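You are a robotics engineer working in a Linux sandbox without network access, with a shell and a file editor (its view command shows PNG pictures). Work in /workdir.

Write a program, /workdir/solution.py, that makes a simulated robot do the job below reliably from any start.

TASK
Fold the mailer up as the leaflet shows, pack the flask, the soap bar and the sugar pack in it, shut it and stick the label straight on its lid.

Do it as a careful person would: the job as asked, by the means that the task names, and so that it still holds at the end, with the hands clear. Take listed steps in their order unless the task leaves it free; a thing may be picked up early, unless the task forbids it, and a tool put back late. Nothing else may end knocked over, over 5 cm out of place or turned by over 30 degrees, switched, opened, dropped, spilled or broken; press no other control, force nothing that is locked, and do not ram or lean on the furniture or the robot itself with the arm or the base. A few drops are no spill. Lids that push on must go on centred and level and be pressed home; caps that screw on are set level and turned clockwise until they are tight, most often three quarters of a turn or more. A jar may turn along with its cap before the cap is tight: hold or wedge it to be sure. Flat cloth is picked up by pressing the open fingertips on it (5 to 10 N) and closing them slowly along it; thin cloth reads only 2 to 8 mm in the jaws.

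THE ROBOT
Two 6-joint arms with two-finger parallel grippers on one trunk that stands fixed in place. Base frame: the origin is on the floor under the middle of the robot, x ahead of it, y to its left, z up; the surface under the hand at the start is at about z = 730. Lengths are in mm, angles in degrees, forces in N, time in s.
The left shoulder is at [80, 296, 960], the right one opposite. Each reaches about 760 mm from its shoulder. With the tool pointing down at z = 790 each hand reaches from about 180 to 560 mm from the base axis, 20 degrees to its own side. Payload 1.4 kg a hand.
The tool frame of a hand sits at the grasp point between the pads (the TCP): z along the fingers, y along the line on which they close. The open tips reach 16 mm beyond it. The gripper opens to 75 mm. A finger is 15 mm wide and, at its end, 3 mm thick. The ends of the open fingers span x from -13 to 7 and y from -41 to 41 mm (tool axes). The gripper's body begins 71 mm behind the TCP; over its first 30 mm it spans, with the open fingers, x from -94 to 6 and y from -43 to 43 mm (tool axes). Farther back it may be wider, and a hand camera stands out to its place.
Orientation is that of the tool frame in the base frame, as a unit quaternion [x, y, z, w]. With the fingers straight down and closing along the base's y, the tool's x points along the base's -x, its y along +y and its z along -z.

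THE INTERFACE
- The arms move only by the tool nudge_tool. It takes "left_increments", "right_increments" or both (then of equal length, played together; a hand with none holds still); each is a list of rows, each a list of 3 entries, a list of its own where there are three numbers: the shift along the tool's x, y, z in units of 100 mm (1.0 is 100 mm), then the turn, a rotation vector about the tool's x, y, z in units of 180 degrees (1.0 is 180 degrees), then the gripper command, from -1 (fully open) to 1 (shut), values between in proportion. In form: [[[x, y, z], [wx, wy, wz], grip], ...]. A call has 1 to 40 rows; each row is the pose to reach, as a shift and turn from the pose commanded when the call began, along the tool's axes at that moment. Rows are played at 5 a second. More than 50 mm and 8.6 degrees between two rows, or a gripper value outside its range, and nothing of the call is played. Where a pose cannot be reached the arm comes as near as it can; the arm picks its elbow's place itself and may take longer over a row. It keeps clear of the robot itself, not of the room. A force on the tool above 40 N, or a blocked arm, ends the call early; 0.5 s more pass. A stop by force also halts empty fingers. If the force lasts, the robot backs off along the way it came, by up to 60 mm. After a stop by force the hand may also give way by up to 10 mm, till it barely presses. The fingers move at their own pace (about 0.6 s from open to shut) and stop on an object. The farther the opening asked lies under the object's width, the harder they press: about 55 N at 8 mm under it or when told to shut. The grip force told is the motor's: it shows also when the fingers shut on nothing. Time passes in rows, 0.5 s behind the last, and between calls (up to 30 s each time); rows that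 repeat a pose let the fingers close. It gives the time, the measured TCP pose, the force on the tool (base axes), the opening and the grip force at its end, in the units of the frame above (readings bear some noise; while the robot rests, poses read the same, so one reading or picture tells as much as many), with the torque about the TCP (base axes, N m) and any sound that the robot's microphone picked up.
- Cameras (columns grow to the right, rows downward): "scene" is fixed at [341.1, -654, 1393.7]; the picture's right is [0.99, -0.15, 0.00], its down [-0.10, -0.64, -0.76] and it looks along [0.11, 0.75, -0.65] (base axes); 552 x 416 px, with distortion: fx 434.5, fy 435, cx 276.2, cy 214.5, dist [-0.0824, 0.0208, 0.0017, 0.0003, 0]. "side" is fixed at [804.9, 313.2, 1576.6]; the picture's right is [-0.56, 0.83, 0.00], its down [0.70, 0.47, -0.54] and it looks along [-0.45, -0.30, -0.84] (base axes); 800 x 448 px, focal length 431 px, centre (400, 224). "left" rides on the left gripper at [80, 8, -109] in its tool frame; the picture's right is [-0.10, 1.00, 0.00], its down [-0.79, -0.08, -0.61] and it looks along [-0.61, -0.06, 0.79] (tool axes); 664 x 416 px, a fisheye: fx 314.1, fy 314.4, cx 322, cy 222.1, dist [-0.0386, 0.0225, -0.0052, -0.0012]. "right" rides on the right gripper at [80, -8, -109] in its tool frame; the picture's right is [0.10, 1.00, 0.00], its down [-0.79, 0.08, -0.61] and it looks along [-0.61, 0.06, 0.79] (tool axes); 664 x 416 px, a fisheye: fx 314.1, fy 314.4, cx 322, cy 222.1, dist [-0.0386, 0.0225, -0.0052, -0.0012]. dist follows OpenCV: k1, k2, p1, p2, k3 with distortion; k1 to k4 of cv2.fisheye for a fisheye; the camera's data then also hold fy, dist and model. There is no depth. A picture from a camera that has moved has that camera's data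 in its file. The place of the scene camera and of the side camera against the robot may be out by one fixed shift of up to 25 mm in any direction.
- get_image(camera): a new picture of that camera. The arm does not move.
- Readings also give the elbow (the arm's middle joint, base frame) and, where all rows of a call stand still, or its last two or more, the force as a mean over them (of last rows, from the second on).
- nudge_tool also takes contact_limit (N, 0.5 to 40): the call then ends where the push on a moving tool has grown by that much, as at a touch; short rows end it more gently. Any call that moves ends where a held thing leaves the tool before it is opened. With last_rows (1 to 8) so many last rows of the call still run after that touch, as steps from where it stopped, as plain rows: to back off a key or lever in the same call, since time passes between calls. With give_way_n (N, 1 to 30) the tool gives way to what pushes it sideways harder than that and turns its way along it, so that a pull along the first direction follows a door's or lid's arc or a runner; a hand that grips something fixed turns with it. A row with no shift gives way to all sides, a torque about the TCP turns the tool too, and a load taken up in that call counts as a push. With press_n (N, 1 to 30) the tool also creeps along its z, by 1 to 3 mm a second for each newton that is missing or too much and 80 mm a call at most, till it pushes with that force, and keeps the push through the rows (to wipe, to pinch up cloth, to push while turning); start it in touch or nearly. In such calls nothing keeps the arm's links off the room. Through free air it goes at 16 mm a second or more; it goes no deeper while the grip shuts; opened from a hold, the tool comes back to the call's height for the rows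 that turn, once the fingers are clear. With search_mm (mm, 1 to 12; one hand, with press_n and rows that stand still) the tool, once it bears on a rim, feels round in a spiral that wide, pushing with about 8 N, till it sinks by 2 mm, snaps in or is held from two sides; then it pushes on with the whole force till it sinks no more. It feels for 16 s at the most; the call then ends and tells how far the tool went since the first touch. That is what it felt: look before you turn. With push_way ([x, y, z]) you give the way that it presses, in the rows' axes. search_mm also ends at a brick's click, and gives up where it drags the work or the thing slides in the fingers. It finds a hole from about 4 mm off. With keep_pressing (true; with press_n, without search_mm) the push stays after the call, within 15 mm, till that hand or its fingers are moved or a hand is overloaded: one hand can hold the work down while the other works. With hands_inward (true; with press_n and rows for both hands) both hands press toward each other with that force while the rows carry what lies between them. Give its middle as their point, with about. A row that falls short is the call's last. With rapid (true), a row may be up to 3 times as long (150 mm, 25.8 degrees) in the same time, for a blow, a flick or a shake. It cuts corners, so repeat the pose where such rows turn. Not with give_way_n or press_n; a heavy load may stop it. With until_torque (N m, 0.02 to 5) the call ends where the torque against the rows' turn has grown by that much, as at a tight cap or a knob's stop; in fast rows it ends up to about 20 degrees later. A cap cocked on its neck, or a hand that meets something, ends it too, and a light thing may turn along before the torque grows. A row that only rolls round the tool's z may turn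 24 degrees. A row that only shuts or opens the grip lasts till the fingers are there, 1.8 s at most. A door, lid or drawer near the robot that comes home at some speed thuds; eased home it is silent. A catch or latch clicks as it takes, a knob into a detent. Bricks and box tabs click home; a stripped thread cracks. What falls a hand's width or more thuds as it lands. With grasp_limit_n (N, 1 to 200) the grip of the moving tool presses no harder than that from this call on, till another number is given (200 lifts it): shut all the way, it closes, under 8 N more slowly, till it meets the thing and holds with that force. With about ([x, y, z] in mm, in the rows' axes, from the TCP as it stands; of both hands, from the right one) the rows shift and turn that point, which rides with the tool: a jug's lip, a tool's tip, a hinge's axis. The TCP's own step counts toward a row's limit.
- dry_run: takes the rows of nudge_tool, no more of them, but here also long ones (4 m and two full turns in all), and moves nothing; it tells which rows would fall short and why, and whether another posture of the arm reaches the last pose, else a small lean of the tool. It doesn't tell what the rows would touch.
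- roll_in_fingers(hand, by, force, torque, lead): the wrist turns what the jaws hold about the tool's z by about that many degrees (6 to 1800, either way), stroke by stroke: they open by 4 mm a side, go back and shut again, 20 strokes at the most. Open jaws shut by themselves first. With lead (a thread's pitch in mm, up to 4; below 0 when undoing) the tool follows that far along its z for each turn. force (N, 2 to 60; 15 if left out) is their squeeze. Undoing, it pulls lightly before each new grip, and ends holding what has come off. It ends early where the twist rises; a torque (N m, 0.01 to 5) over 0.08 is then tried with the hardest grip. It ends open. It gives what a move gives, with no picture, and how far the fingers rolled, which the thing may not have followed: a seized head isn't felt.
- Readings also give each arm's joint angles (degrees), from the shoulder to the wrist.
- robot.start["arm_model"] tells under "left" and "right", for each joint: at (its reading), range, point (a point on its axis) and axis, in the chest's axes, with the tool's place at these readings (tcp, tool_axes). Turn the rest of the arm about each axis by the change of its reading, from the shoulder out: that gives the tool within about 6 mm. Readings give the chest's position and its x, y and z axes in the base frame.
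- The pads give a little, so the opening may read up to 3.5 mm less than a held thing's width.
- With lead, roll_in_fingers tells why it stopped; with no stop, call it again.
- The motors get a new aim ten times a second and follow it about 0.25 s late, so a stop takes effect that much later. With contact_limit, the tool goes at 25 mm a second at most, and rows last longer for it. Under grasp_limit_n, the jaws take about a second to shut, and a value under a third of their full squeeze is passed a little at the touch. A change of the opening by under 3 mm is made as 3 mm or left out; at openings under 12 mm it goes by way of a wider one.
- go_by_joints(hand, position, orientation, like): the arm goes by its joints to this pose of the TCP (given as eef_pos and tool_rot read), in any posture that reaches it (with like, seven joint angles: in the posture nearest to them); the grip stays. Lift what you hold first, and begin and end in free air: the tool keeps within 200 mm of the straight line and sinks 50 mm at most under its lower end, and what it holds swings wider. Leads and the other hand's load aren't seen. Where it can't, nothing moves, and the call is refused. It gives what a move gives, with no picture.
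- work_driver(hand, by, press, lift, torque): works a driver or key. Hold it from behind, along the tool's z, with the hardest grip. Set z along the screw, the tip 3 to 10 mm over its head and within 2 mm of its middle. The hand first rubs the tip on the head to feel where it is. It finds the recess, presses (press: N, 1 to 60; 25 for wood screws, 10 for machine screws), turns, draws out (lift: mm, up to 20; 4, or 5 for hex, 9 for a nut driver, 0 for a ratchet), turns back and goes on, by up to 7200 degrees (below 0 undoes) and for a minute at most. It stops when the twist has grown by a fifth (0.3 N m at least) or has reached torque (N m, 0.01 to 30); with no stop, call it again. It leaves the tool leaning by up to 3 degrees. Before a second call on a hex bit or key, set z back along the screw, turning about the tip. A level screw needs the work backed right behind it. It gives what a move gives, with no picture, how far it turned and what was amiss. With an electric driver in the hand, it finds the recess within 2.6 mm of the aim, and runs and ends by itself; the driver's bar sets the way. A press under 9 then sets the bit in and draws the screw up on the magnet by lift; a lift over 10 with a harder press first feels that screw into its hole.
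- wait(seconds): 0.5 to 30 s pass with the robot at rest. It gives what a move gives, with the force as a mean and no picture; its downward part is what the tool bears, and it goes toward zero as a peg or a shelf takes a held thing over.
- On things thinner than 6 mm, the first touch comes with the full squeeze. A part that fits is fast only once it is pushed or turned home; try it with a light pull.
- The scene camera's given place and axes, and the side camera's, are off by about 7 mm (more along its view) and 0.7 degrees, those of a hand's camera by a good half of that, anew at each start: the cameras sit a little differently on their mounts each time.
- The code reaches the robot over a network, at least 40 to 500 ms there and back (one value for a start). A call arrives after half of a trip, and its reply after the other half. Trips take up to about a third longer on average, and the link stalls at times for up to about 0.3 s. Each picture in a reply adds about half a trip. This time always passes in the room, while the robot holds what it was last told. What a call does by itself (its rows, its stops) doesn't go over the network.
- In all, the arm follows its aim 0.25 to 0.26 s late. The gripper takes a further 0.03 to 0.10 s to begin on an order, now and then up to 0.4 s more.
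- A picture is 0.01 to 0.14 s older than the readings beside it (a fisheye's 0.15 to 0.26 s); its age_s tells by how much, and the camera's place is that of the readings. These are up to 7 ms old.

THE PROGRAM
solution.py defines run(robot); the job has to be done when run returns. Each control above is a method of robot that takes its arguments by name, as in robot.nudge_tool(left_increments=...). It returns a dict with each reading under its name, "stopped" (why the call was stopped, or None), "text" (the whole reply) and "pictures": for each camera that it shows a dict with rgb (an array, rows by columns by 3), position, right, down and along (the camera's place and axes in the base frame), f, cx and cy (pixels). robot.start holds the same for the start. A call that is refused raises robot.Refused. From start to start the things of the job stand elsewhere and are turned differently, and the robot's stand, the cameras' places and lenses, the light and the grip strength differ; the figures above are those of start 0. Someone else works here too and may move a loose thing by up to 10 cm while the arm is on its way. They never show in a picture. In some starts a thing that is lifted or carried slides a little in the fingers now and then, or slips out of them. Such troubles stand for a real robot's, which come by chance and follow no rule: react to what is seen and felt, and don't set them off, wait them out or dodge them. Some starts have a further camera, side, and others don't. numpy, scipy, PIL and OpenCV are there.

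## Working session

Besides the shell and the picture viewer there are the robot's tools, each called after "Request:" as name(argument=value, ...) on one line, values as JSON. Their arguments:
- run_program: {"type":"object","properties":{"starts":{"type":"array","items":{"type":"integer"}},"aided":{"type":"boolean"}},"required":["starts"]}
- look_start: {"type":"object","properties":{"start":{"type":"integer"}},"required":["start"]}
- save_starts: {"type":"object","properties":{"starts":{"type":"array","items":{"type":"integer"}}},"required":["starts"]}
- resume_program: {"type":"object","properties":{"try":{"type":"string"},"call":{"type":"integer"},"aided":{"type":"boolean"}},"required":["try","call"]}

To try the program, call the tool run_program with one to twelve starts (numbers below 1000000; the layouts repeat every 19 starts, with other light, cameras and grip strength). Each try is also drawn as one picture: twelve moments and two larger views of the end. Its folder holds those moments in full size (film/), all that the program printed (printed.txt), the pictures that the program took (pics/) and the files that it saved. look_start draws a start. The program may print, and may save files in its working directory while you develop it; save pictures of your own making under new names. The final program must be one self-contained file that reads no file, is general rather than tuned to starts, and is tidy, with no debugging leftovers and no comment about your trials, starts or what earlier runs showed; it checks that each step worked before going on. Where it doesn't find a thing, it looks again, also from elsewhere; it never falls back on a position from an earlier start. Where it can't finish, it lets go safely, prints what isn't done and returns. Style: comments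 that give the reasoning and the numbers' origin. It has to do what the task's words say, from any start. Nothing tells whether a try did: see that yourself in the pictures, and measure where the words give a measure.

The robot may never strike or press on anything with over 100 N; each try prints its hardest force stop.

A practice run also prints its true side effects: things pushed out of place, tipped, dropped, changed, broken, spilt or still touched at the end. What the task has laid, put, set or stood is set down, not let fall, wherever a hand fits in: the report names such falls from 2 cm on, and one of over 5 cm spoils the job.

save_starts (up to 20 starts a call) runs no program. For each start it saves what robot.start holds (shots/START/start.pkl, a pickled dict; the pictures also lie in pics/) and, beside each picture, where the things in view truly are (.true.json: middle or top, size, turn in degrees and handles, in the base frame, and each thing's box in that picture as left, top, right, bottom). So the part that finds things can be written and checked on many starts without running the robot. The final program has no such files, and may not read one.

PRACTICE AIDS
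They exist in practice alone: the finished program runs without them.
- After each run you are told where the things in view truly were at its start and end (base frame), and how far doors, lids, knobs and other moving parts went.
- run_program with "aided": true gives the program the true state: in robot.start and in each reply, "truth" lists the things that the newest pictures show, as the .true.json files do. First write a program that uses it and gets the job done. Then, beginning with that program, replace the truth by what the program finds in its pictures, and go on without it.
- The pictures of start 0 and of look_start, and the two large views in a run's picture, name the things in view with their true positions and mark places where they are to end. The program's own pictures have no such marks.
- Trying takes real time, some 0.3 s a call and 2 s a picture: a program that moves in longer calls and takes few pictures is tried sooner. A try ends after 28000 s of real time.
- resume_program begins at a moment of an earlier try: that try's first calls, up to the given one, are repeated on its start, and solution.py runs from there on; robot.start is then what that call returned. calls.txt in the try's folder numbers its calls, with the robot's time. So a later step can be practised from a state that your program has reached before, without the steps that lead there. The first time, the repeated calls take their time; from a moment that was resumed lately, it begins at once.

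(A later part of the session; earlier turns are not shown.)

Request:
resume_program(try="045_start12", call=188, aided=true)

```text
start 12: the program ran to its end; ended at 793 s after 139 calls; force stops 0; side effects: none; picture: runs/048_start12/film.png
truly, at the start (base frame, mm): mailer middle [333.0, 29.0, 731.0], turned -96.0 degrees; flask middle [311.0, 352.0, 740.0], turned 73.0 degrees; mailer inside top [337.0, 28.0, 733.0], turned -96.0 degrees; soap bar middle [614.0, 364.0, 740.0], turned 105.0 degrees; sugar pack middle [465.0, 290.0, 740.0], turned -25.0 degrees; label middle [519.0, -341.0, 805.0], turned -88.0 degrees; mailer left inner wall middle [355.0, 231.0, 731.0], turned to 0.0 degrees (shut 90.0, open 0.0); mailer right front ear middle [231.0, -87.0, 731.0], turned to -0.0 degrees (shut 90.0, open 0.0); mailer right outer wall middle [318.0, -106.0, 731.0], turned to -0.0 degrees (shut 90.0, open 0.0); mailer front wall middle [243.0, 38.0, 731.0], turned to 0.0 degrees (shut 90.0, open 0.0); mailer left wall top middle [351.0, 197.0, 731.0], turned to 0.0 degrees (shut 90.0, open 0.0); mailer right wall top middle [315.0, -140.0, 731.0], turned to 0.0 degrees (shut 90.0, open 0.0); mailer right inner wall middle [311.0, -174.0, 731.0], turned to 0.0 degrees (shut 90.0, open 0.0); mailer left outer wall middle [347.0, 163.0, 731.0], turned to -0.0 degrees (shut 90.0, open 0.0); mailer right back ear middle [408.0, -106.0, 731.0], turned to 0.0 degrees (shut 90.0, open 0.0); mailer back wall middle [423.0, 19.0, 731.0], turned to -0.0 degrees (shut 90.0, open 0.0)
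truly, at the end (base frame, mm): mailer middle [347.0, 6.0, 732.0], turned -93.0 degrees; flask middle [311.0, 352.0, 740.0], turned 73.0 degrees; mailer inside top [351.0, 6.0, 733.0], turned -93.0 degrees; soap bar middle [614.0, 364.0, 740.0], turned 105.0 degrees; sugar pack middle [465.0, 290.0, 740.0], turned -25.0 degrees; label middle [519.0, -341.0, 805.0], turned -88.0 degrees; mailer front wall middle [283.0, 9.0, 762.0], turned to 80.4 degrees (shut 90.0, open 0.0); mailer right front ear middle [276.0, -117.0, 761.0], turned to -0.8 degrees (shut 90.0, open 0.0); mailer right outer wall middle [340.0, -129.0, 732.0], turned to 0.0 degrees (shut 90.0, open 0.0); mailer left front ear middle [289.0, 135.0, 761.0], turned to -0.8 degrees (shut 90.0, open 0.0); mailer right back ear middle [431.0, -93.0, 757.0], turned to 100.2 degrees (shut 90.0, open 0.0); mailer right wall top middle [338.0, -163.0, 732.0], turned to 1.0 degrees (shut 90.0, open 0.0); mailer back wall middle [437.0, 2.0, 732.0], turned to -0.0 degrees (shut 90.0, open 0.0); mailer right inner wall middle [337.0, -190.0, 752.0], turned to 39.7 degrees (shut 90.0, open 0.0); mailer left outer wall middle [353.0, 141.0, 732.0], turned to 0.0 degrees (shut 90.0, open 0.0); mailer left back ear middle [440.0, 97.0, 757.0], turned to 100.5 degrees (shut 90.0, open 0.0)
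truly, parts that move: mailer left inner wall turns from 90 (shut) to 0 (open) degrees: 0 at the start, 0 to 32.8 on the way, 32.6 at the end; mailer right front ear turns from 90 (shut) to 0 (open) degrees: -0 at the start, -4.4 to -0 on the way, -0.8 at the end; mailer right outer wall turns from 90 (shut) to 0 (open) degrees: -0 at the start, -0 to 0.1 on the way, 0 at the end; mailer front wall turns from 90 (shut) to 0 (open) degrees: 0 at the start, 0 to 136.9 on the way, 80.4 at the end; mailer left wall top turns from 90 (shut) to 0 (open) degrees: 0 at the start, -0.1 to 0 on the way, -0.1 at the end; mailer right wall top turns from 90 (shut) to 0 (open) degrees: 0 at the start, 0 to 1.3 on the way, 1 at the end; mailer right inner wall turns from 90 (shut) to 0 (open) degrees: 0 at the start, 0 to 40.2 on the way, 39.7 at the end; mailer left outer wall turns from 90 (shut) to 0 (open) degrees: -0 at the start, -0 to -0 on the way, 0 at the end
```

```bash
cd /workdir && python3 tools/lg.py 48
```

```text
[188] the left back ear panel ('left', (86.0), -1, 30, 45) 0.95
[202] look left 263 301 [367 12 -94] {'left back ear': 97} M354,7,732 -94 lbe=101 liw=33 rbe=78
[202] the right back ear panel ('right', (-86.0), 1, 30, 38) 0.93
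[216] look right 221 292 [367 11 -94] {'right back ear': 97} M353,7,732 -94 rbe=100 riw=40
[216] MARK ears
[216] the front panel ('left', 55, 1, 30, 45) 0.91
[228] look left 267 347 [367 9 -94] {'front': 22} M351,7,732 -94 fw=2
[228] the front panel ('left', 55, 1, 30, 45) 0.92
[239] look left 259 329 [366 10 -94] {'front': 23} M352,7,732 -94 fw=12
[239] the front panel ('left', 55, 1, 30, 45) 0.85
[250] look left 265 336 [365 9 -94] {'front': 29} M352,6,732 -94 fw=26
[250] the front panel ('left', 55, 1, 30, 45) 1.0
[261] look left 251 343 [365 9 -94] {'front': 40} M352,6,731 -94 fw=46
[261] the front panel ('right', -28, -1, 30, 45) 0.88
[275] look right 192 266 [365 11 -94] {'front': 81} M354,6,732 -93 fw=72
[275] the front panel ('right', -28, -1, 30, 45) 0.84
[288] look right 194 267 [365 10 -94] {'front': 81} fw=76
[288] the front panel ('right', -28, -1, 30, 45) 0.84
[301] look right 193 267 [364 10 -94] {'front': 81} M353,5,732 -93
[301] the front panel ('right', -28, -1, 30, 45) 0.84
[314] look right 185 275 [363 10 -94] {'front': 81} M352,5,732 -93
[314] the front panel ('right', -28, -1, 30, 45) 0.84
[327] look right 194 267 [357 11 -94] {'front': 81} M347,6,732 -93 fw=80
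[327]   File "solution.py", line 1227, in experiment
    b.fold_flat('front', 78, 150); d.mark('front')
  File "solution.py", line 985, in fold_flat
    raise Failure(f'the {name} panel does not stay up')
<run_path>.Failure: the front panel does not stay up
[327] MARK end
```

```bash
cd /workdir && cat > exp/f4.py <<'E'
def experiment(d):
    aid(); b = upgrade(d.restore())
    for side in HANDS:
        b.hold_front(other(side)); b.fold_front_ear(side); d.mark(side); d.verbose = True; b.crease_side(side); d.verbose = False; b.let_go(other(side))
    d.mark('creased')
    b.park('right'); b.raise_back('right'); d.mark('back'); d.verbose = True
    b.roll('left')
E
python3 tools/build.py f4 48 end && python3 tools/mock.py 12
```

```text
resume 048_start12 call 327
[327] the front wall (72, 34) 1.0
[333] the left front ear (90, 30) 1.0
[339] the left side (10, 85) 0.85
[356] the front wall (72, 34) 1.0
[363] the right front ear (90, 30) 0.92
[369] the right side (10, 85) 0.85
[387] the left back ear (5, 88) 0.19
[395] the right back ear (44, 88) 0.2
[405] the left side (20, -20) -0.11
mock ok, calls 88, 6 s
```

Request:
resume_program(try="048_start12", call=327, aided=true)

```text
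start 12: the program ran to its end; ended at 1049 s after 90 calls; force stops 0; side effects: po box right back ear is still touched; po box left side is still touched; po box left inner is still touched; po box right front ear is still touched; picture: runs/049_start12/film.png
truly, at the start (base frame, mm): mailer middle [333.0, 29.0, 731.0], turned -96.0 degrees; flask middle [311.0, 352.0, 740.0], turned 73.0 degrees; mailer inside top [337.0, 28.0, 733.0], turned -96.0 degrees; soap bar middle [614.0, 364.0, 740.0], turned 105.0 degrees; sugar pack middle [465.0, 290.0, 740.0], turned -25.0 degrees; label middle [519.0, -341.0, 805.0], turned -88.0 degrees; mailer left inner wall middle [355.0, 231.0, 731.0], turned to 0.0 degrees (shut 90.0, open 0.0); mailer right front ear middle [231.0, -87.0, 731.0], turned to -0.0 degrees (shut 90.0, open 0.0); mailer right outer wall middle [318.0, -106.0, 731.0], turned to -0.0 degrees (shut 90.0, open 0.0); mailer front wall middle [243.0, 38.0, 731.0], turned to 0.0 degrees (shut 90.0, open 0.0); mailer left wall top middle [351.0, 197.0, 731.0], turned to 0.0 degrees (shut 90.0, open 0.0); mailer right wall top middle [315.0, -140.0, 731.0], turned to 0.0 degrees (shut 90.0, open 0.0); mailer right inner wall middle [311.0, -174.0, 731.0], turned to 0.0 degrees (shut 90.0, open 0.0); mailer left outer wall middle [347.0, 163.0, 731.0], turned to -0.0 degrees (shut 90.0, open 0.0); mailer right back ear middle [408.0, -106.0, 731.0], turned to 0.0 degrees (shut 90.0, open 0.0); mailer back wall middle [423.0, 19.0, 731.0], turned to -0.0 degrees (shut 90.0, open 0.0)
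truly, at the end (base frame, mm): mailer middle [340.0, 6.0, 731.0], turned -93.0 degrees; flask middle [311.0, 352.0, 740.0], turned 73.0 degrees; mailer inside top [344.0, 6.0, 733.0], turned -93.0 degrees; soap bar middle [614.0, 364.0, 740.0], turned 105.0 degrees; sugar pack middle [465.0, 290.0, 740.0], turned -25.0 degrees; label middle [519.0, -341.0, 805.0], turned -88.0 degrees; mailer left inner wall middle [346.0, 101.0, 768.0], turned to 122.7 degrees (shut 90.0, open 0.0); mailer left outer wall middle [346.0, 109.0, 763.0], turned to 90.4 degrees (shut 90.0, open 0.0); mailer right back ear middle [369.0, -96.0, 763.0], turned to 88.8 degrees (shut 90.0, open 0.0); mailer left wall top middle [346.0, 106.0, 797.0], turned to 52.5 degrees (shut 90.0, open 0.0); mailer left front ear middle [308.0, 108.0, 766.0], turned to 90.0 degrees (shut 90.0, open 0.0); mailer right outer wall middle [332.0, -124.0, 747.0], turned to 29.0 degrees (shut 90.0, open 0.0); mailer left back ear middle [381.0, 104.0, 763.0], turned to 90.0 degrees (shut 90.0, open 0.0); mailer right front ear middle [296.0, -87.0, 766.0], turned to 99.5 degrees (shut 90.0, open 0.0); mailer right wall top middle [330.0, -155.0, 764.0], turned to 1.3 degrees (shut 90.0, open 0.0); mailer right inner wall middle [330.0, -160.0, 796.0], turned to 56.0 degrees (shut 90.0, open 0.0)
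truly, parts that move: mailer left inner wall turns from 90 (shut) to 0 (open) degrees: 0 at the start, 0 to 125.8 on the way, 122.7 at the end; mailer right front ear turns from 90 (shut) to 0 (open) degrees: -0 at the start, -4.4 to 172 on the way, 99.5 at the end; mailer right outer wall turns from 90 (shut) to 0 (open) degrees: -0 at the start, -0 to 82.8 on the way, 29 at the end; mailer front wall turns from 90 (shut) to 0 (open) degrees: 0 at the start, 0 to 136.9 on the way, 79 at the end; mailer left wall top turns from 90 (shut) to 0 (open) degrees: 0 at the start, -1.4 to 52.5 on the way, 52.5 at the end; mailer right wall top turns from 90 (shut) to 0 (open) degrees: 0 at the start, -1.3 to 9 on the way, 1.3 at the end; mailer right inner wall turns from 90 (shut) to 0 (open) degrees: 0 at the start, 0 to 101.6 on the way, 56 at the end; mailer left outer wall turns from 90 (shut) to 0 (open) degrees: -0 at the start, -0 to 90.5 on the way, 90.4 at the end
```

```bash
cd /workdir && python3 tools/lg.py 49
```

```text
[327] the front wall (72, 34) 1.0
[333] the left front ear (90, 30) 1.0
[339] look left 279 493 [363 9 -94] {'left front ear': 93} M349,4,732 -94 fw=79 lfe=99 liw=32 rbe=100 riw=40
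[339] MARK left
[339] the left side (10, 85) 0.85
[341] look left 309 481 [364 8 -94] {} M348,4,732 -94
[342] l [-223 -6 52][-239 -6 27] f0.2 
[343] l [-208 -0 40][-225 -0 15] f0.1 lbe=100
[344] l [-190 1 30][-206 1 4] f0.1 
[345] l [-198 1 18][-199 1 16] f34.3 
[346] l [-100 0 98][-102 0 99] f34.3 M349,4,732 -94 liw=17 low=86
[347] l [-89 1 98][-101 0 101] f0.3 liw=35 low=80 lwt=2
[348] l [-127 -1 73][-140 -1 74] f6.1 M348,4,732 -94 liw=67 low=40 lwt=10
[349] l [-146 -1 72][-148 -1 72] f19.1 M348,4,731 -94 liw=59 low=36 lwt=9
[350] l [-152 1 44][-154 1 46] f18.5 liw=100 low=14
[351] l [-169 -2 42][-171 -2 42] f18.6 M347,5,732 -94 liw=78 low=8 lwt=4
[352] l [-144 1 44][-169 1 42] f0.0 M347,4,732 -94 liw=58 low=25 lwt=1
[353] l [-146 -13 133][-171 -13 131] f0.0 M347,5,732 -94 liw=56 low=31
[354] look left 315 570 [362 9 -94] {'left outer': 42, 'left top': 37, 'left inner': 10} 
[356] the front wall (72, 34) 1.0
[363] the right front ear (90, 30) 0.79
[369] look right 274 475 [365 8 -92] {'right front ear': 93} M351,6,732 -93 rfe=99
[369] MARK right
[369] the right side (10, 85) 0.85
[371] look right 285 457 [364 8 -92] {} 
[372] r [239 -3 35][220 -4 58] f0.0 
[373] r [222 4 22][203 4 46] f0.1 
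[374] r [205 3 12][186 3 35] f0.0 
[375] r [196 3 21][195 3 22] f34.3 
[376] r [105 1 100][103 1 99] f34.6 M350,7,732 -93 riw=21 row=83
[377] r [104 0 102][92 0 99] f0.3 riw=44 row=74 rwt=2
[378] r [140 -1 73][128 -1 72] f5.6 M349,7,731 -93 riw=71 row=39 rwt=7
[379] r [148 -1 71][146 -1 70] f22.9 M349,8,731 -93 riw=62 row=35 rwt=6
[380] r [154 0 45][151 0 43] f22.6 M350,8,732 -92 riw=102 row=14 rwt=9
[381] r [170 -1 43][167 -1 43] f21.9 M349,7,732 -93 riw=77 row=9 rwt=4
[382] r [168 2 43][143 2 44] f0.4 riw=58 row=25 rwt=2
[383] r [174 -15 130][149 -15 132] f0.0 riw=56 row=29
[384] look right 337 599 [363 11 -92] {'right outer': 42, 'right top': 37, 'right inner': 10} 
[386] MARK creased
[387] the left back ear (0, 88) 0.94
[395] look left 113 236 [354 12 -93] {'back': 48, 'left back ear': 88} M342,8,731 -93 bw=45 lbe=88
[395] the right back ear (44, 88) 0.59
[405] look right 0 347 [357 12 -93] {'back': 85, 'right back ear': 88} M338,8,731 -93 rbe=88
[405] MARK back
[405] the left side (35, 5) 0.02
[407] look left 142 315 [355 13 -94] {} M339,8,731 -93 bw=86
[408] l [-194 8 73][-214 8 47] f0.0 
[409] l [-141 -2 72][-161 -2 43] f0.1 liw=58 low=59
[410] l [-106 2 88][-136 2 46] f0.1 M340,8,732 -93 liw=62 low=76
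[411] l [-79 6 84][-112 5 36] f0.9 M340,7,732 -93 liw=79 low=81 lwt=5
[412] l [-66 5 65][-110 5 29] f0.5 lbe=90 liw=98 low=89 lwt=8
[413] ODD ['stopped in row 8 (left hand): the held thing left the tool; the comman']
[414] l [-70 6 45][-104 6 34] f0.7 M340,6,732 -93 lbe=92 lfe=89 liw=126
[415] ODD ['stopped in row 7 (left hand): the held thing left the tool; the comman']
[416] l [-84 6 34][-103 6 32] f5.5 M340,6,731 -93 lbe=91 liw=124 low=90 lwt=38
[417] l [-92 6 31][-102 6 31] f30.6 lwt=52
[417] MARK end
```

View /workdir/runs/049_start12/film.png

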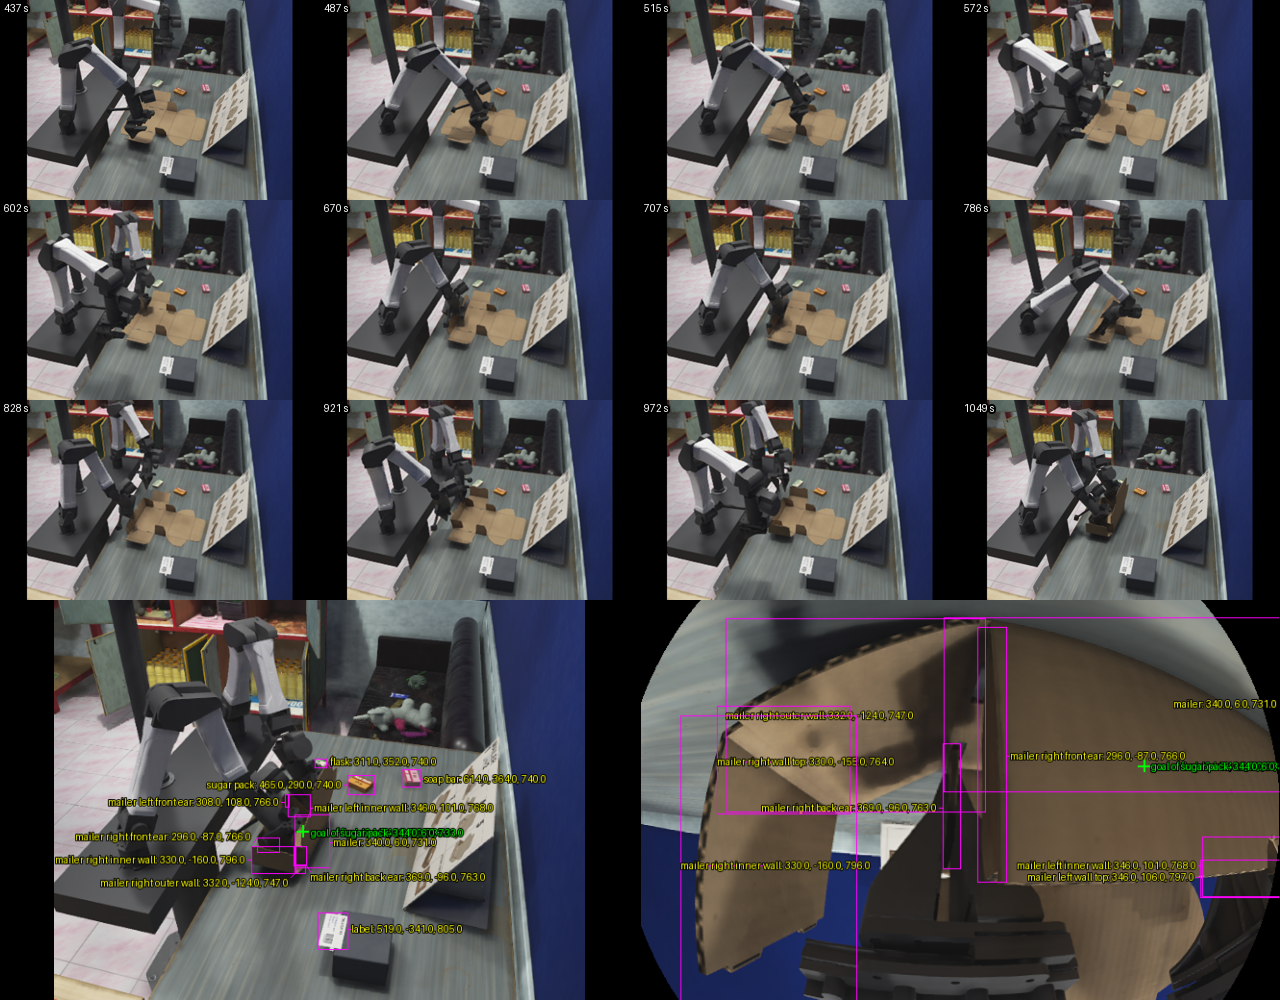

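```bash
cd /workdir && cat > exp/f5.py <<'E'
def experiment(d):
    aid(); b = upgrade(d.restore()); d.verbose = True
    T, w = b.roll_path('left', 35, 5)[-1]
    for grip, push, dz in ((8, 10, 0), (8, 20, -3), (14, 28, -6), (30, 28, -6)):
        b.go('left', pose(dz * UP) @ T, opening=[0], grasp_limit_n=grip, push=-push * UP, hold=8)
        d.say(grip, push, b.arms['left'].force, b.arms['left'].width, [l for l in b.reply['text'].split('\n') if 'sound' in l or 'click' in l])
    b.look('right')
    b.go('left', T, hold=3)
    b.go('left', T, opening=[20], speed=3, hold=3)
    b.go('left', T, opening=[35], speed=3, hold=3)
    b.look('right')
E
python3 tools/build.py f5 49 end && python3 tools/mock.py 12
```

```text
resume 049_start12 call 417
[418] BAD left ['experiment:1225'] {'plat': -3}
[418] 8 10 [-0.8  0.4 -0.5] 10.0 []
[419] BAD left ['experiment:1225'] {'plat': -28}
[419] 8 20 [-0.8  0.4 -0.5] 0.0 []
[420] BAD left ['experiment:1225'] {'plat': -47}
[420] 14 28 [-0.8  0.4 -0.5] 0.0 []
[421] BAD left ['experiment:1225'] {'plat': -47}
[421] 30 28 [-0.8  0.4 -0.5] 0.0 []
mock ok, calls 9, 0 s
```

```bash
cd /workdir && cat > exp/f5.py <<'E'
def experiment(d):
    aid(); b = upgrade(d.restore()); d.verbose = True
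    T, w = b.roll_path('left', 35, 5)[-1]
    try:
        for grip, push, dz in ((5, 9, 0), (5, 14, -2), (8, 18, -4), (10, 24, -4)):
            b.go('left', pose(dz * UP) @ T, opening=[0], grasp_limit_n=grip, push=-push * UP, hold=8)
            d.say(grip, push, b.arms['left'].force, b.arms['left'].width, [l for l in b.reply['text'].split('\n') if 'sound' in l or 'click' in l])
    except Stopped as e: d.say(e)
    b.look('right')
    b.go('left', T, hold=3); d.mark('pressed')
    b.go('left', T, opening=[20], speed=3, hold=3)
    b.go('left', T, opening=[35], speed=3, hold=3)
    b.look('right')
E
python3 tools/build.py f5 49 end && python3 tools/mock.py 12 | tail -1
```

```text
resume 049_start12 call 417
mock ok, calls 9, 0 s
```

Request:
resume_program(try="049_start12", call=417, aided=true)

```text
start 12: the program ran to its end; ended at 1067 s after 7 calls; force stops 0; side effects: po box right back ear is still touched; po box left inner is still touched; picture: runs/050_start12/film.png
truly, at the start (base frame, mm): mailer middle [333.0, 29.0, 731.0], turned -96.0 degrees; flask middle [311.0, 352.0, 740.0], turned 73.0 degrees; mailer inside top [337.0, 28.0, 733.0], turned -96.0 degrees; soap bar middle [614.0, 364.0, 740.0], turned 105.0 degrees; sugar pack middle [465.0, 290.0, 740.0], turned -25.0 degrees; label middle [519.0, -341.0, 805.0], turned -88.0 degrees; mailer left inner wall middle [355.0, 231.0, 731.0], turned to 0.0 degrees (shut 90.0, open 0.0); mailer right front ear middle [231.0, -87.0, 731.0], turned to -0.0 degrees (shut 90.0, open 0.0); mailer right outer wall middle [318.0, -106.0, 731.0], turned to -0.0 degrees (shut 90.0, open 0.0); mailer front wall middle [243.0, 38.0, 731.0], turned to 0.0 degrees (shut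 90.0, open 0.0); mailer left wall top middle [351.0, 197.0, 731.0], turned to 0.0 degrees (shut 90.0, open 0.0); mailer right wall top middle [315.0, -140.0, 731.0], turned to 0.0 degrees (shut 90.0, open 0.0); mailer right inner wall middle [311.0, -174.0, 731.0], turned to 0.0 degrees (shut 90.0, open 0.0); mailer left outer wall middle [347.0, 163.0, 731.0], turned to -0.0 degrees (shut 90.0, open 0.0); mailer right back ear middle [408.0, -106.0, 731.0], turned to 0.0 degrees (shut 90.0, open 0.0); mailer back wall middle [423.0, 19.0, 731.0], turned to -0.0 degrees (shut 90.0, open 0.0)
truly, at the end (base frame, mm): mailer middle [337.0, 9.0, 732.0], turned -92.0 degrees; flask middle [311.0, 352.0, 740.0], turned 73.0 degrees; mailer inside top [341.0, 9.0, 733.0], turned -92.0 degrees; soap bar middle [614.0, 364.0, 740.0], turned 105.0 degrees; sugar pack middle [465.0, 290.0, 740.0], turned -25.0 degrees; label middle [519.0, -341.0, 805.0], turned -88.0 degrees; mailer right back ear middle [368.0, -93.0, 764.0], turned to 89.0 degrees (shut 90.0, open 0.0); mailer left outer wall middle [341.0, 112.0, 763.0], turned to 90.3 degrees (shut 90.0, open 0.0); mailer left front ear middle [303.0, 110.0, 765.0], turned to 89.8 degrees (shut 90.0, open 0.0); mailer left inner wall middle [340.0, 103.0, 768.0], turned to 119.8 degrees (shut 90.0, open 0.0); mailer right outer wall middle [332.0, -122.0, 747.0], turned to 29.0 degrees (shut 90.0, open 0.0); mailer left wall top middle [341.0, 109.0, 797.0], turned to 54.4 degrees (shut 90.0, open 0.0); mailer right front ear middle [296.0, -85.0, 765.0], turned to 98.8 degrees (shut 90.0, open 0.0); mailer left back ear middle [376.0, 108.0, 764.0], turned to 90.0 degrees (shut 90.0, open 0.0); mailer right wall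 top middle [331.0, -152.0, 764.0], turned to 1.3 degrees (shut 90.0, open 0.0); mailer right inner wall middle [330.0, -157.0, 796.0], turned to 56.0 degrees (shut 90.0, open 0.0)
truly, parts that move: mailer left inner wall turns from 90 (shut) to 0 (open) degrees: 0 at the start, 0 to 125.8 on the way, 119.8 at the end; mailer right front ear turns from 90 (shut) to 0 (open) degrees: -0 at the start, -0.8 to 172 on the way, 98.8 at the end; mailer right outer wall turns from 90 (shut) to 0 (open) degrees: -0 at the start, -0 to 82.8 on the way, 29 at the end; mailer front wall turns from 90 (shut) to 0 (open) degrees: 0 at the start, 0 to 80.4 on the way, 79 at the end; mailer left wall top turns from 90 (shut) to 0 (open) degrees: 0 at the start, -1.4 to 57.8 on the way, 54.4 at the end; mailer right wall top turns from 90 (shut) to 0 (open) degrees: 0 at the start, -1.3 to 9 on the way, 1.3 at the end; mailer right inner wall turns from 90 (shut) to 0 (open) degrees: 0 at the start, 0 to 101.6 on the way, 56 at the end; mailer left outer wall turns from 90 (shut) to 0 (open) degrees: -0 at the start, -0 to 90.5 on the way, 90.3 at the end
```

```bash
cd /workdir && python3 tools/lg.py 50
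```

```text
[418] l [-92 6 30][-103 6 30] f4.8 M340,6,731 -93 lbe=90 lfe=90 liw=122 low=90 lwt=54 rbe=89 rfe=100 riw=56 row=29
[418] 5 9 [-0 -2 7] 10.6 []
[419] ODD ['left hand out of reach, approached as far as the arm can: row 1 (row 1']
[419] the left hand was stopped (out of reach)
[420] look right 94 250 [354 11 -94] {} lwt=56
[421] l [-97 1 23][-107 2 23] f2.8 M339,7,731 -93 lwt=58
[421] MARK pressed
[422] l [-97 -11 15][-117 -11 15] f0.7 M337,9,732 -92
[423] l [-93 -16 10][-129 -16 11] f0.7 liw=120 lwt=54
[424] look right 91 250 [354 11 -94] {} 
[424] MARK end
```

```bash
cd /workdir && python3 - <<'E'
s=open('src/fold.py').read()
s=s.replace("""        length = ((panel.outline - panel.at[:2]) @ panel.out[:2]).max()
        # The jaws open 75 mm; 5 mm are left beside the edge. The panel stops where its edge meets the inner pad.
        behind = max(min(70 - length * cos(rest), length * cos(180 - peak + tilt) / cos(tilt) + 3), 7)
""","""        length = ((PANELS[name.replace('top', 'inner')].outline - panel.at[:2]) @ panel.out[:2]).max()
        # The jaws open 75 mm; 5 mm are left beside the edge. The panel stops where its edge meets the inner pad.
        behind = max(min(70 - length * cos(rest), length * cos(180 - peak + tilt) / cos(tilt) + 3), 7)
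        behind = min(behind, 75 - length * cos(rest))
""")
s=s.replace("'left inner': (0, 12, -12), 'right inner': (0, 12, -12)}","'left top': (0, 8, -8), 'right top': (0, 8, -8)}")
s=s.replace("""        T, tip = place(steps[0][0], 75)
        self.creep(hand, T, 36 * UP)
        self.go(hand, T, push=PRESS, point=tip)
""","""        if steps[0][1] > 71:
            self.feel_edge(hand, place(-7, 75, 8)[0], self.tracker.M[:3, :3] @ PANELS[name].out)
        else:
            self.creep(hand, place(steps[0][0], 75)[0], 36 * UP)
        T, tip = place(steps[0][0], 75)
        self.go(hand, T, push=PRESS, point=tip)
""")
s=s.replace("""    def prise(self, name, peak):
""","""    def feel_edge(self, hand, T, out):
        \"\"\"Where the jaws barely span the panel, the outer finger comes down first and slides up against the edge.\"\"\"
        self.creep(hand, pose(6 * out) @ T, 36 * UP)
        self.go(hand, pose(-9 * out) @ T, speed=4)
        pushed = min((apply(self.arms[hand].true_pose(), TIP) - apply(T, TIP)) @ out, 0)
        self.tracker.x[self.tracker.block['mailer'][:2]] += pushed * out[:2]

    def prise(self, name, peak):
""")
a=s.index("    def crease_side"); b=s.index("    def raise_back")
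s=s[:a]+'''    def crease_side(self, side):
        """Swing a side up once by its inner wall, so that a finger can get under it later."""
        chain, s = [f'{side} {part}' for part in ('outer', 'top', 'inner')], SIDES[side]
        rest = [self.tracker.angles[name] for name in chain]

        def swing(pitch):
            return [self.pinch_pose(chain[2], (s * 210, 0), 90 + s * (90 - pitch), s, dict(zip(chain, row)))
                    for row in np.linspace(rest, (95, 20, 0), 6)]

        def rating(pitch):
            poses = swing(pitch)
            return self.rate(side, [(poses[0] @ pose([0, 0, -65]), 30), (poses[0], 30), (poses[-1], 3)], self.posture(other(side)))

        pitch, = self.choose([(10,), (25,), (0,)], rating, f'the {side} side')
        self.pinch(side, lambda: swing(pitch)[0], 30)
        self.go(side, *swing(pitch)[1:], speed=8, hold=12)
        self.go(side, *swing(pitch)[-2:2:-1], speed=12, hold=0)
        self.let_go(side, 25)
        self.look(side, moved=4, changed=dict(zip(chain, (42, rest[1], 0))))

'''+s[b:]
open('src/fold.py','w').write(s)
E
cat > exp/f6.py <<'E'
def experiment(d):
    aid(); b = upgrade(d.restore())
    b.look('left', 5); b.look('right', 5)
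    d.verbose = True; b.prise('left top', 90); d.verbose = False
    b.fold_flat('left top', 32, 90); b.fold_flat('right top', 32, 90); d.mark('tops')
    if max(b.tracker.angles['left inner'], b.tracker.angles['right inner']) > 8: return
    b.fold_flat('left back ear', 90, 178); b.fold_flat('right back ear', 90, 178); d.mark('ears')
    b.fold_flat('front', 78, 170); d.mark('front')
    for side in HANDS:
        b.hold_front(other(side)); b.fold_front_ear(side); b.crease_side(side); b.let_go(other(side))
    d.mark('creased')
    b.park('right'); b.raise_back('right'); d.mark('back'); d.verbose = True
    b.roll('left')
E
sed -i 's/for _ in range(9):/for _ in range(12):/' src/fold.py
python3 tools/build.py f6 33 moved && python3 tools/mock.py 12
```

```text
resume 033_start12 call 43
[45] the left top panel ('left', 0, -1, 30, 45) 1.0
  File "solution.py", line 835, in travel
    return self.follow(hand, list(joints), [opening] * len(joints))
  File "/workdir/tools/mock.py", line 25, in checked
    a=s.arms[hand]; lag=a.lag.copy(); follow(s,hand,joints,openings,**k); o=s.posture(g['other'](hand)); worst={}
  File "solution.py", line 734, in follow
    command = q + way * np.where(way > 0, arm.lag[1], arm.lag[0]) + (1 - share) * arm.push + share * wanted
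ValueError: operands could not be broadcast together with shapes (6,) (3,) 
```

```bash
cd /workdir && sed -i "s/a.push = getattr(a, 'push', np.zeros(6)); a.adrift/a.push = a.push if np.shape(getattr(a, 'push', 0)) == (6,) else np.zeros(6); a.adrift/" exp/common.py && python3 tools/build.py f6 33 moved && python3 tools/mock.py 12
```

```text
resume 033_start12 call 43
[45] the left top panel ('left', 0, -1, 30, 45) 1.0
[59] the left top panel ('left', 0, -1, 30, 45) 1.0
[71] the right top panel ('right', 0, 1, 15, 38) 0.93
[86] the right top panel ('right', 0, 1, 15, 38) 0.93
[98] the right top panel ('right', 0, 1, 15, 38) 0.93
[109] the left back ear panel ('left', np.float64(86.0), -1, 30, 45) 1.0
[121] the left back ear panel ('left', np.float64(86.0), -1, 30, 45) 1.0
[134] the left back ear panel ('left', np.float64(86.0), -1, 30, 45) 0.95
[147] the right back ear panel ('right', np.float64(-86.0), 1, 30, 45) 1.0
[159] the right back ear panel ('right', np.float64(-86.0), 1, 30, 45) 0.85
[172] the right back ear panel ('left', np.float64(-86.0), 1, 30, 45) 0.95
[186] the front panel ('left', 55, 1, 30, 45) 0.92
[197] the front panel ('left', -55, 1, 30, 45) 0.81
[208] the front panel ('right', 28, -1, 30, 45) 0.93
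[222] the front wall (72, 34) 1.0
[228] the left front ear (90, 30) 1.0
[234] the left side (10,) 0.85
[247] the front wall (72, 34) 1.0
[254] the right front ear (90, 30) 0.9
[260] the right side (10,) 0.62
[267] BAD right ['crease_side:1072', 'experiment:1227'] {'guard': -1}
[274] the left back ear (0, 88) 0.82
[282] the right back ear (44, 88) 0.44
[292] the left side (35, 5) -0.07
mock ok, calls 259, 11 s
```

Request:
resume_program(try="033_start12", call=43, aided=true)

```text
start 12: the program ran to its end; ended at 455 s after 163 calls; force stops 0; side effects: none; picture: runs/051_start12/film.png
truly, at the start (base frame, mm): mailer middle [333.0, 29.0, 731.0], turned -96.0 degrees; flask middle [311.0, 352.0, 740.0], turned 73.0 degrees; mailer inside top [337.0, 28.0, 733.0], turned -96.0 degrees; soap bar middle [614.0, 364.0, 740.0], turned 105.0 degrees; sugar pack middle [465.0, 290.0, 740.0], turned -25.0 degrees; label middle [519.0, -341.0, 805.0], turned -88.0 degrees; mailer left inner wall middle [355.0, 231.0, 731.0], turned to 0.0 degrees (shut 90.0, open 0.0); mailer right front ear middle [231.0, -87.0, 731.0], turned to -0.0 degrees (shut 90.0, open 0.0); mailer right outer wall middle [318.0, -106.0, 731.0], turned to -0.0 degrees (shut 90.0, open 0.0); mailer front wall middle [243.0, 38.0, 731.0], turned to 0.0 degrees (shut 90.0, open 0.0); mailer left wall top middle [351.0, 197.0, 731.0], turned to 0.0 degrees (shut 90.0, open 0.0); mailer right wall top middle [315.0, -140.0, 731.0], turned to 0.0 degrees (shut 90.0, open 0.0); mailer right inner wall middle [311.0, -174.0, 731.0], turned to 0.0 degrees (shut 90.0, open 0.0); mailer left outer wall middle [347.0, 163.0, 731.0], turned to -0.0 degrees (shut 90.0,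 open 0.0); mailer right back ear middle [408.0, -106.0, 731.0], turned to 0.0 degrees (shut 90.0, open 0.0); mailer back wall middle [423.0, 19.0, 731.0], turned to -0.0 degrees (shut 90.0, open 0.0)
truly, at the end (base frame, mm): mailer middle [345.0, 44.0, 732.0], turned -93.0 degrees; flask middle [311.0, 352.0, 740.0], turned 73.0 degrees; mailer inside top [349.0, 44.0, 733.0], turned -93.0 degrees; soap bar middle [614.0, 364.0, 740.0], turned 105.0 degrees; sugar pack middle [465.0, 290.0, 740.0], turned -25.0 degrees; label middle [519.0, -341.0, 805.0], turned -88.0 degrees; mailer left inner wall middle [357.0, 238.0, 754.0], turned to 44.0 degrees (shut 90.0, open 0.0); mailer left wall top middle [355.0, 213.0, 732.0], turned to 1.1 degrees (shut 90.0, open 0.0); mailer left outer wall middle [353.0, 179.0, 732.0], turned to -0.0 degrees (shut 90.0, open 0.0); mailer left back ear middle [442.0, 164.0, 732.0], turned to 0.0 degrees (shut 90.0, open 0.0); mailer left front ear middle [264.0, 175.0, 732.0], turned to 0.0 degrees (shut 90.0, open 0.0); mailer left lid wing middle [532.0, 148.0, 732.0], turned to 0.0 degrees (shut 90.0, open 0.0); mailer back wall middle [436.0, 38.0, 732.0], turned to -0.0 degrees (shut 90.0, open 0.0); mailer front wall middle [255.0, 49.0, 732.0], turned to 0.0 degrees (shut 90.0, open 0.0); mailer lid middle [524.0, 33.0, 731.0], turned to 0.0 degrees (shut 90.0, open 0.0); mailer right inner wall middle [333.0, -160.0, 732.0], turned to -0.0 degrees (shut 90.0, open 0.0)
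truly, parts that move: mailer left inner wall turns from 90 (shut) to 0 (open) degrees: 0 at the start, -0.1 to 80.1 on the way, 44 at the end; mailer right front ear turns from 90 (shut) to 0 (open) degrees: -0 at the start, -0 to -0 on the way, -0 at the end; mailer right outer wall turns from 90 (shut) to 0 (open) degrees: -0 at the start, -0 to -0 on the way, -0 at the end; mailer front wall turns from 90 (shut) to 0 (open) degrees: 0 at the start, 0 to 0 on the way, 0 at the end; mailer left wall top turns from 90 (shut) to 0 (open) degrees: 0 at the start, -1.6 to 11.5 on the way, 1.1 at the end; mailer right wall top turns from 90 (shut) to 0 (open) degrees: 0 at the start, 0 to 0 on the way, -0 at the end; mailer right inner wall turns from 90 (shut) to 0 (open) degrees: 0 at the start, 0 to 0 on the way, -0 at the end; mailer left outer wall turns from 90 (shut) to 0 (open) degrees: -0 at the start, -0 to 0.1 on the way, -0 at the end
```

```bash
cd /workdir && python3 tools/lg.py 51 | cut -c1-150 | head -40
```

```text
[45] the left top panel ('left', 0, -1, 30, 45) 1.0
[49] look left 265 346 [368 24 -95] {} M353,21,732 -95
[50] l [-170 -3 42][-244 -4 34] f0.0 
[51] l [-168 2 26][-242 2 17] f0.1 
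[52] l [-168 1 11][-242 1 2] f0.1 
[53] l [-157 3 10][-232 2 3] f0.0 M353,17,732 -95
[54] l [-165 -0 4][-239 1 2] f0.0 M353,17,731 -95
[55] l [-172 1 4][-237 1 3] f9.4 M353,17,732 -95
[56] l [-172 1 7][-210 2 46] f7.5 M353,16,732 -95 liw=44 lwt=4
[57] l [-171 0 6][-238 -0 37] f0.0 liw=18
[58] l [-159 7 87][-234 7 87] f0.1 M353,15,732 -94
[59] look left 255 335 [369 18 -94] {'left top': 21} 
[59] the left top panel ('left', 0, -1, 30, 45) 1.0
[68] ODD ['stopped in row 1 (left hand): the held thing left the tool; the comman']
[72] look left 272 356 [368 17 -94] {'left top': 21} M353,13,732 -94 liw=26
[72] the left top panel ('left', 0, -1, 30, 45) 0.85
[86] look left 261 339 [367 15 -93] {'left top': 21} M352,11,732 -93 liw=31 lwt=1
[86] the left top panel ('left', 8, -1, 30, 45) 1.0
[98] look left 256 317 [366 17 -93] {'left top': 22} M351,13,732 -93 liw=36
[98] the left top panel ('left', 8, -1, 30, 45) 1.0
[110] look left 259 316 [366 21 -93] {'left top': 22} M351,18,732 -93 liw=38
[110] the left top panel ('left', 8, -1, 30, 45) 1.0
[122] look left 254 312 [365 24 -93] {'left top': 22} M350,21,732 -93 liw=41
[122] the left top panel ('left', 8, -1, 30, 45) 1.0
[134] look left 252 322 [366 28 -93] {'left top': 22} M350,24,732 -93
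[134] the left top panel ('left', 8, -1, 30, 45) 1.0
[146] look left 242 317 [365 32 -93] {'left top': 22} M350,27,732 -93
[146] the left top panel ('left', 8, -1, 30, 45) 1.0
[158] look left 248 316 [366 36 -93] {'left top': 21} M349,32,732 -93 liw=43
[158] the left top panel ('left', 8, -1, 30, 45) 1.0
[170] look left 253 311 [365 41 -93] {'left top': 22} M349,36,732 -93
[170] the left top panel ('left', 8, -1, 30, 45) 1.0
[182] look left 244 306 [362 45 -93] {'left top': 22} M348,41,732 -93
[182] the left top panel ('left', 8, -1, 30, 45) 0.91
[194] look left 249 312 [362 48 -93] {'left top': 22} M347,44,732 -93 liw=34 lwt=-2
[194] the left top panel ('left', 8, -1, 30, 45) 0.88
[206] look left 250 317 [361 48 -93] {'left top': 21} M345,44,732 -93 liw=44 lwt=1
[206]   File "solution.py", line 1222, in experiment
    b.fold_flat('left top', 32, 90); b.fold_flat('right top', 32, 90); d.mark('tops')
  File "solution.py", line 996, in fold_flat
```

```bash
cd /workdir && python3 - <<'E'
s=open('src/fold.py').read()
s=s.replace("""        behind = min(behind, 75 - length * cos(rest))
""","""        behind = min(behind, (75 if rest < 8 else 71) - length * cos(rest))
""")
s=s.replace("""            if slant > 38 and peak > tilt + slant:
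""","""            if steps[0][1] > 72:
                # Closing further would drag the inner tip over the strip's crease and pin the strip down.
                steps = [(-3, 72, 2), (tilt, 69, 4)]
            if slant > 38 and peak > tilt + slant:
""")
s=s.replace("if steps[0][1] > 71:\n            self.feel_edge","if steps[0][1] > 71.5:\n            self.feel_edge")
s=s.replace("""        panel, rest = PANELS[name], max(self.tracker.angles[name], 0)
""","""        panel, rest = PANELS[name], max(self.raised(name), 0)
""")
s=s.replace("""    def prise_plan(self""","""    def raised(self, name):
        \"\"\"A crease's angle; the two of a side's narrow top strip count as one.\"\"\"
        return sum(self.tracker.angles[crease] for crease in {name, name.replace('top', 'inner')})

    def prise_plan(self""")
s=s.replace("if self.tracker.angles[name] >= least:","if self.raised(name) >= least:")
open('src/fold.py','w').write(s)
E
sed -i "s/if max(b.tracker.angles\['left inner'\], b.tracker.angles\['right inner'\]) > 8: return/if min(b.tracker.angles['left top'], b.tracker.angles['right top']) < 8: return/; s/d.verbose = True; b.prise('left top', 90); d.verbose = False/d.verbose = True; b.prise('left top', 90); b.prise('right top', 90); d.verbose = False/" exp/f6.py
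python3 tools/build.py f6 33 moved && python3 tools/mock.py 12 | tail -3
```

```text
resume 033_start12 call 43
[282] the right back ear (44, 88) 0.44
[292] the left side (35, 5) -0.09
mock ok, calls 259, 10 s
```

Request:
resume_program(try="033_start12", call=43, aided=true)

```text
start 12: the program ran to its end; ended at 456 s after 164 calls; force stops 0; side effects: none; picture: runs/052_start12/film.png
truly, at the start (base frame, mm): mailer middle [333.0, 29.0, 731.0], turned -96.0 degrees; flask middle [311.0, 352.0, 740.0], turned 73.0 degrees; mailer inside top [337.0, 28.0, 733.0], turned -96.0 degrees; soap bar middle [614.0, 364.0, 740.0], turned 105.0 degrees; sugar pack middle [465.0, 290.0, 740.0], turned -25.0 degrees; label middle [519.0, -341.0, 805.0], turned -88.0 degrees; mailer left inner wall middle [355.0, 231.0, 731.0], turned to 0.0 degrees (shut 90.0, open 0.0); mailer right front ear middle [231.0, -87.0, 731.0], turned to -0.0 degrees (shut 90.0, open 0.0); mailer right outer wall middle [318.0, -106.0, 731.0], turned to -0.0 degrees (shut 90.0, open 0.0); mailer front wall middle [243.0, 38.0, 731.0], turned to 0.0 degrees (shut 90.0, open 0.0); mailer left wall top middle [351.0, 197.0, 731.0], turned to 0.0 degrees (shut 90.0, open 0.0); mailer right wall top middle [315.0, -140.0, 731.0], turned to 0.0 degrees (shut 90.0, open 0.0); mailer right inner wall middle [311.0, -174.0, 731.0], turned to 0.0 degrees (shut 90.0, open 0.0); mailer left outer wall middle [347.0, 163.0, 731.0], turned to -0.0 degrees (shut 90.0, open 0.0); mailer right back ear middle [408.0, -106.0, 731.0], turned to 0.0 degrees (shut 90.0, open 0.0); mailer back wall middle [423.0, 19.0, 731.0], turned to -0.0 degrees (shut 90.0, open 0.0)
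truly, at the end (base frame, mm): mailer middle [376.0, -67.0, 732.0], turned -119.0 degrees; flask middle [311.0, 352.0, 740.0], turned 73.0 degrees; mailer inside top [379.0, -69.0, 733.0], turned -119.0 degrees; soap bar middle [614.0, 364.0, 740.0], turned 105.0 degrees; sugar pack middle [465.0, 290.0, 740.0], turned -25.0 degrees; label middle [519.0, -341.0, 805.0], turned -88.0 degrees; mailer left inner wall middle [474.0, 109.0, 744.0], turned to 24.4 degrees (shut 90.0, open 0.0); mailer left wall top middle [459.0, 81.0, 732.0], turned to -0.5 degrees (shut 90.0, open 0.0); mailer left outer wall middle [442.0, 51.0, 732.0], turned to 0.1 degrees (shut 90.0, open 0.0); mailer left back ear middle [515.0, 0.0, 732.0], turned to 0.0 degrees (shut 90.0, open 0.0); mailer left front ear middle [360.0, 87.0, 732.0], turned to 0.0 degrees (shut 90.0, open 0.0); mailer left lid wing middle [589.0, -54.0, 732.0], turned to 0.0 degrees (shut 90.0, open 0.0); mailer back wall middle [455.0, -111.0, 732.0], turned to -0.0 degrees (shut 90.0, open 0.0); mailer right inner wall middle [276.0, -245.0, 732.0], turned to -0.0 degrees (shut 90.0, open 0.0); mailer front wall middle [297.0, -23.0, 732.0], turned to 0.0 degrees (shut 90.0, open 0.0); leaflet middle [769.0, 15.0, 863.0], turned -92.0 degrees
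truly, parts that move: mailer left inner wall turns from 90 (shut) to 0 (open) degrees: 0 at the start, 0 to 56.9 on the way, 24.4 at the end; mailer right front ear turns from 90 (shut) to 0 (open) degrees: -0 at the start, -0 to -0 on the way, 0 at the end; mailer right outer wall turns from 90 (shut) to 0 (open) degrees: -0 at the start, -0 to -0 on the way, -0 at the end; mailer front wall turns from 90 (shut) to 0 (open) degrees: 0 at the start, 0 to 0 on the way, 0 at the end; mailer left wall top turns from 90 (shut) to 0 (open) degrees: 0 at the start, -1.3 to 8.8 on the way, -0.5 at the end; mailer right wall top turns from 90 (shut) to 0 (open) degrees: 0 at the start, 0 to 0.3 on the way, 0.3 at the end; mailer right inner wall turns from 90 (shut) to 0 (open) degrees: 0 at the start, 0 to 0 on the way, -0 at the end; mailer left outer wall turns from 90 (shut) to 0 (open) degrees: -0 at the start, -0 to 0.1 on the way, 0.1 at the end
```

```bash
cd /workdir && python3 tools/lg.py 52 | cut -c1-150 | head -30
```

```text
[45] the left top panel ('left', 0, -1, 30, 45) 1.0
[49] look left 269 355 [368 24 -95] {} M353,21,732 -95
[50] l [-169 -2 42][-244 -3 34] f0.0 
[51] l [-167 2 26][-241 2 17] f0.1 
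[52] l [-167 0 12][-242 0 3] f0.0 
[53] l [-162 3 10][-237 1 3] f0.0 
[54] l [-165 -0 4][-240 0 2] f0.1 
[55] l [-166 -1 4][-238 -1 2] f2.8 M353,22,732 -95
[56] l [-163 0 4][-208 2 50] f0.0 M353,19,732 -95 liw=11
[57] l [-167 0 5][-234 0 35] f0.1 
[58] l [-163 8 87][-236 8 86] f0.1 
[59] look left 251 331 [369 22 -95] {'left top': 21} 
[59] the right top panel ('right', 0, 1, 15, 38) 0.93
[64] look right 254 370 [368 22 -95] {} 
[65] r [246 -3 36][172 -2 44] f0.0 
[66] r [242 3 18][168 3 27] f0.0 
[67] r [243 2 2][168 2 10] f0.0 
[68] r [241 2 1][166 3 7] f0.0 
[69] r [242 1 1][167 0 3] f0.0 
[70] r [239 1 1][168 1 3] f2.6 M353,18,732 -95
[71] r [216 3 43][164 2 3] f0.1 
[72] r [237 2 30][167 3 4] f0.0 
[73] r [234 8 85][159 7 85] f0.1 
[74] look right 267 369 [368 22 -95] {'right top': 17} 
[74] the left top panel ('left', 0, -1, 30, 45) 1.0
[86] look left 257 340 [368 21 -95] {'left top': 27} M352,17,732 -95 liw=26
[86] the left top panel ('left', 0, -1, 30, 45) 1.0
[97] look left 246 269 [377 -13 -96] {'left top': 37} M363,-17,732 -96
[97] the left top panel ('left', 0, -1, 30, 45) 1.0
[108] look left 231 255 [382 -38 -101] {'left top': 37} M368,-41,732 -101
```

```bash
cd /workdir && python3 - <<'E'
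s=open('src/fold.py').read()
s=s.replace("""((PANELS[name.replace('top', 'inner')].outline""","""((panel.outline""")
s=s.replace("""        behind = min(behind, (75 if rest < 8 else 71) - length * cos(rest))
""","")
s=s.replace("""            if steps[0][1] > 72:
                # Closing further would drag the inner tip over the strip's crease and pin the strip down.
                steps = [(-3, 72, 2), (tilt, 69, 4)]
""","")
s=s.replace("max(self.raised(name), 0)","max(self.tracker.angles[name], 0)").replace("if self.raised(name) >= least:","if self.tracker.angles[name] >= least:")
a=s.index("    def raised("); b=s.index("    def prise_plan"); s=s[:a]+s[b:]
a=s.index("    def feel_edge("); b=s.index("    def prise(self"); s=s[:a]+s[b:]
a=s.index("        if steps[0][1] > 71.5:"); b=s.index("        self.go(hand, T, push=PRESS, point=tip)")
s=s[:a]+"        T, tip = place(steps[0][0], 75)\n        self.creep(hand, T, 36 * UP)\n"+s[b:]
s=s.replace("'left top': (0, 8, -8), 'right top': (0, 8, -8)}","'left inner': (0, 8, -8), 'right inner': (0, 8, -8)}")
a=s.index("    def crease_side"); b=s.index("    def raise_back")
s=s[:a]+'''    def swing_side(self, side, X, opening, start, *stops):
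        """Pinch a side's inner wall at this distance from the middle and lead the side through these sets of
        angles (outer wall, top strip, inner wall). Start gives the set at which it is taken."""
        chain, s = [f'{side} {part}' for part in ('outer', 'top', 'inner')], SIDES[side]

        def place(pitch, angles):
            return self.pinch_pose(chain[2], (s * X, 0), 90 + s * (90 - pitch), s, dict(zip(chain, angles)))

        def first(pitch):
            return place(pitch, start(*[self.tracker.angles[name] for name in chain]))

        def rating(pitch):
            keys = [(first(pitch) @ pose([0, 0, -80]), opening), (first(pitch), opening)] + [(place(pitch, stop), 3) for stop in stops]
            return self.rate(side, keys, self.posture(other(side)))

        pitch, = self.choose([(10,), (25,), (0,)], rating, f'the {side} side')
        self.pinch(side, lambda: first(pitch), opening, 55, 80)
        last = start(*[self.tracker.angles[name] for name in chain])
        for stop in stops:
            self.go(side, *[place(pitch, row) for row in np.linspace(last, stop, 6)[1:]], speed=8, hold=8,
                    push=-5 * UP if stop[0] < 10 else None)
            last = stop
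        self.let_go(side, opening, 80)

    def crease_side(self, side):
        """Swing a side up once, so that a finger can get under it. Then break the crease of the narrow top strip,
        which else stays straight while the soft one beside it takes the bend, and the tabs miss their slots."""
        chain = [f'{side} {part}' for part in ('outer', 'top', 'inner')]
        self.swing_side(side, 210, 30, lambda *rest: rest, (95, 0, 5), (45, 0, 15))
        self.look(side, moved=4, changed=dict(zip(chain, (42, 0, 25))))
        # The pads now cover the inner wall and the strip, and 3 mm more; the table backs the outer wall.
        self.swing_side(side, 171, 44, lambda outer, top, inner: (outer, top + inner / 2, 0), (4, 105, 0), (85, 30, 0), (45, 45, 0))
        self.look(side, moved=4, changed=dict(zip(chain, (40, 45, 10))))

'''+s[b:]
s=s.replace("""    def pinch(self, hand, place, opening=40, force=40):""","""    def pinch(self, hand, place, opening=40, force=40, back=65):""").replace("self.travel(hand, place() @ pose([0, 0, -65]), opening)\n        self.look(hand, moved=2)","self.travel(hand, place() @ pose([0, 0, -back]), opening)\n        self.look(hand, moved=2)")
open('src/fold.py','w').write(s)
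E
python3 tools/build.py f4 48 end && python3 tools/mock.py 12
```

```text
resume 048_start12 call 327
[327] the front wall (72, 34) 1.0
[333] the left front ear (90, 30) 1.0
[339] the left side (10,) 0.97
[350] the left side (10,) 1.0
[364] the front wall (72, 34) 1.0
[371] the right front ear (90, 30) 0.92
[377] the right side (10,) 1.0
[388] the right side (10,) 1.0
[403] the left back ear (5, 82) 0.09
[411] the right back ear (44, 88) -0.05
[421] the left side (30, -5) 0.0
mock ok, calls 104, 5 s
```

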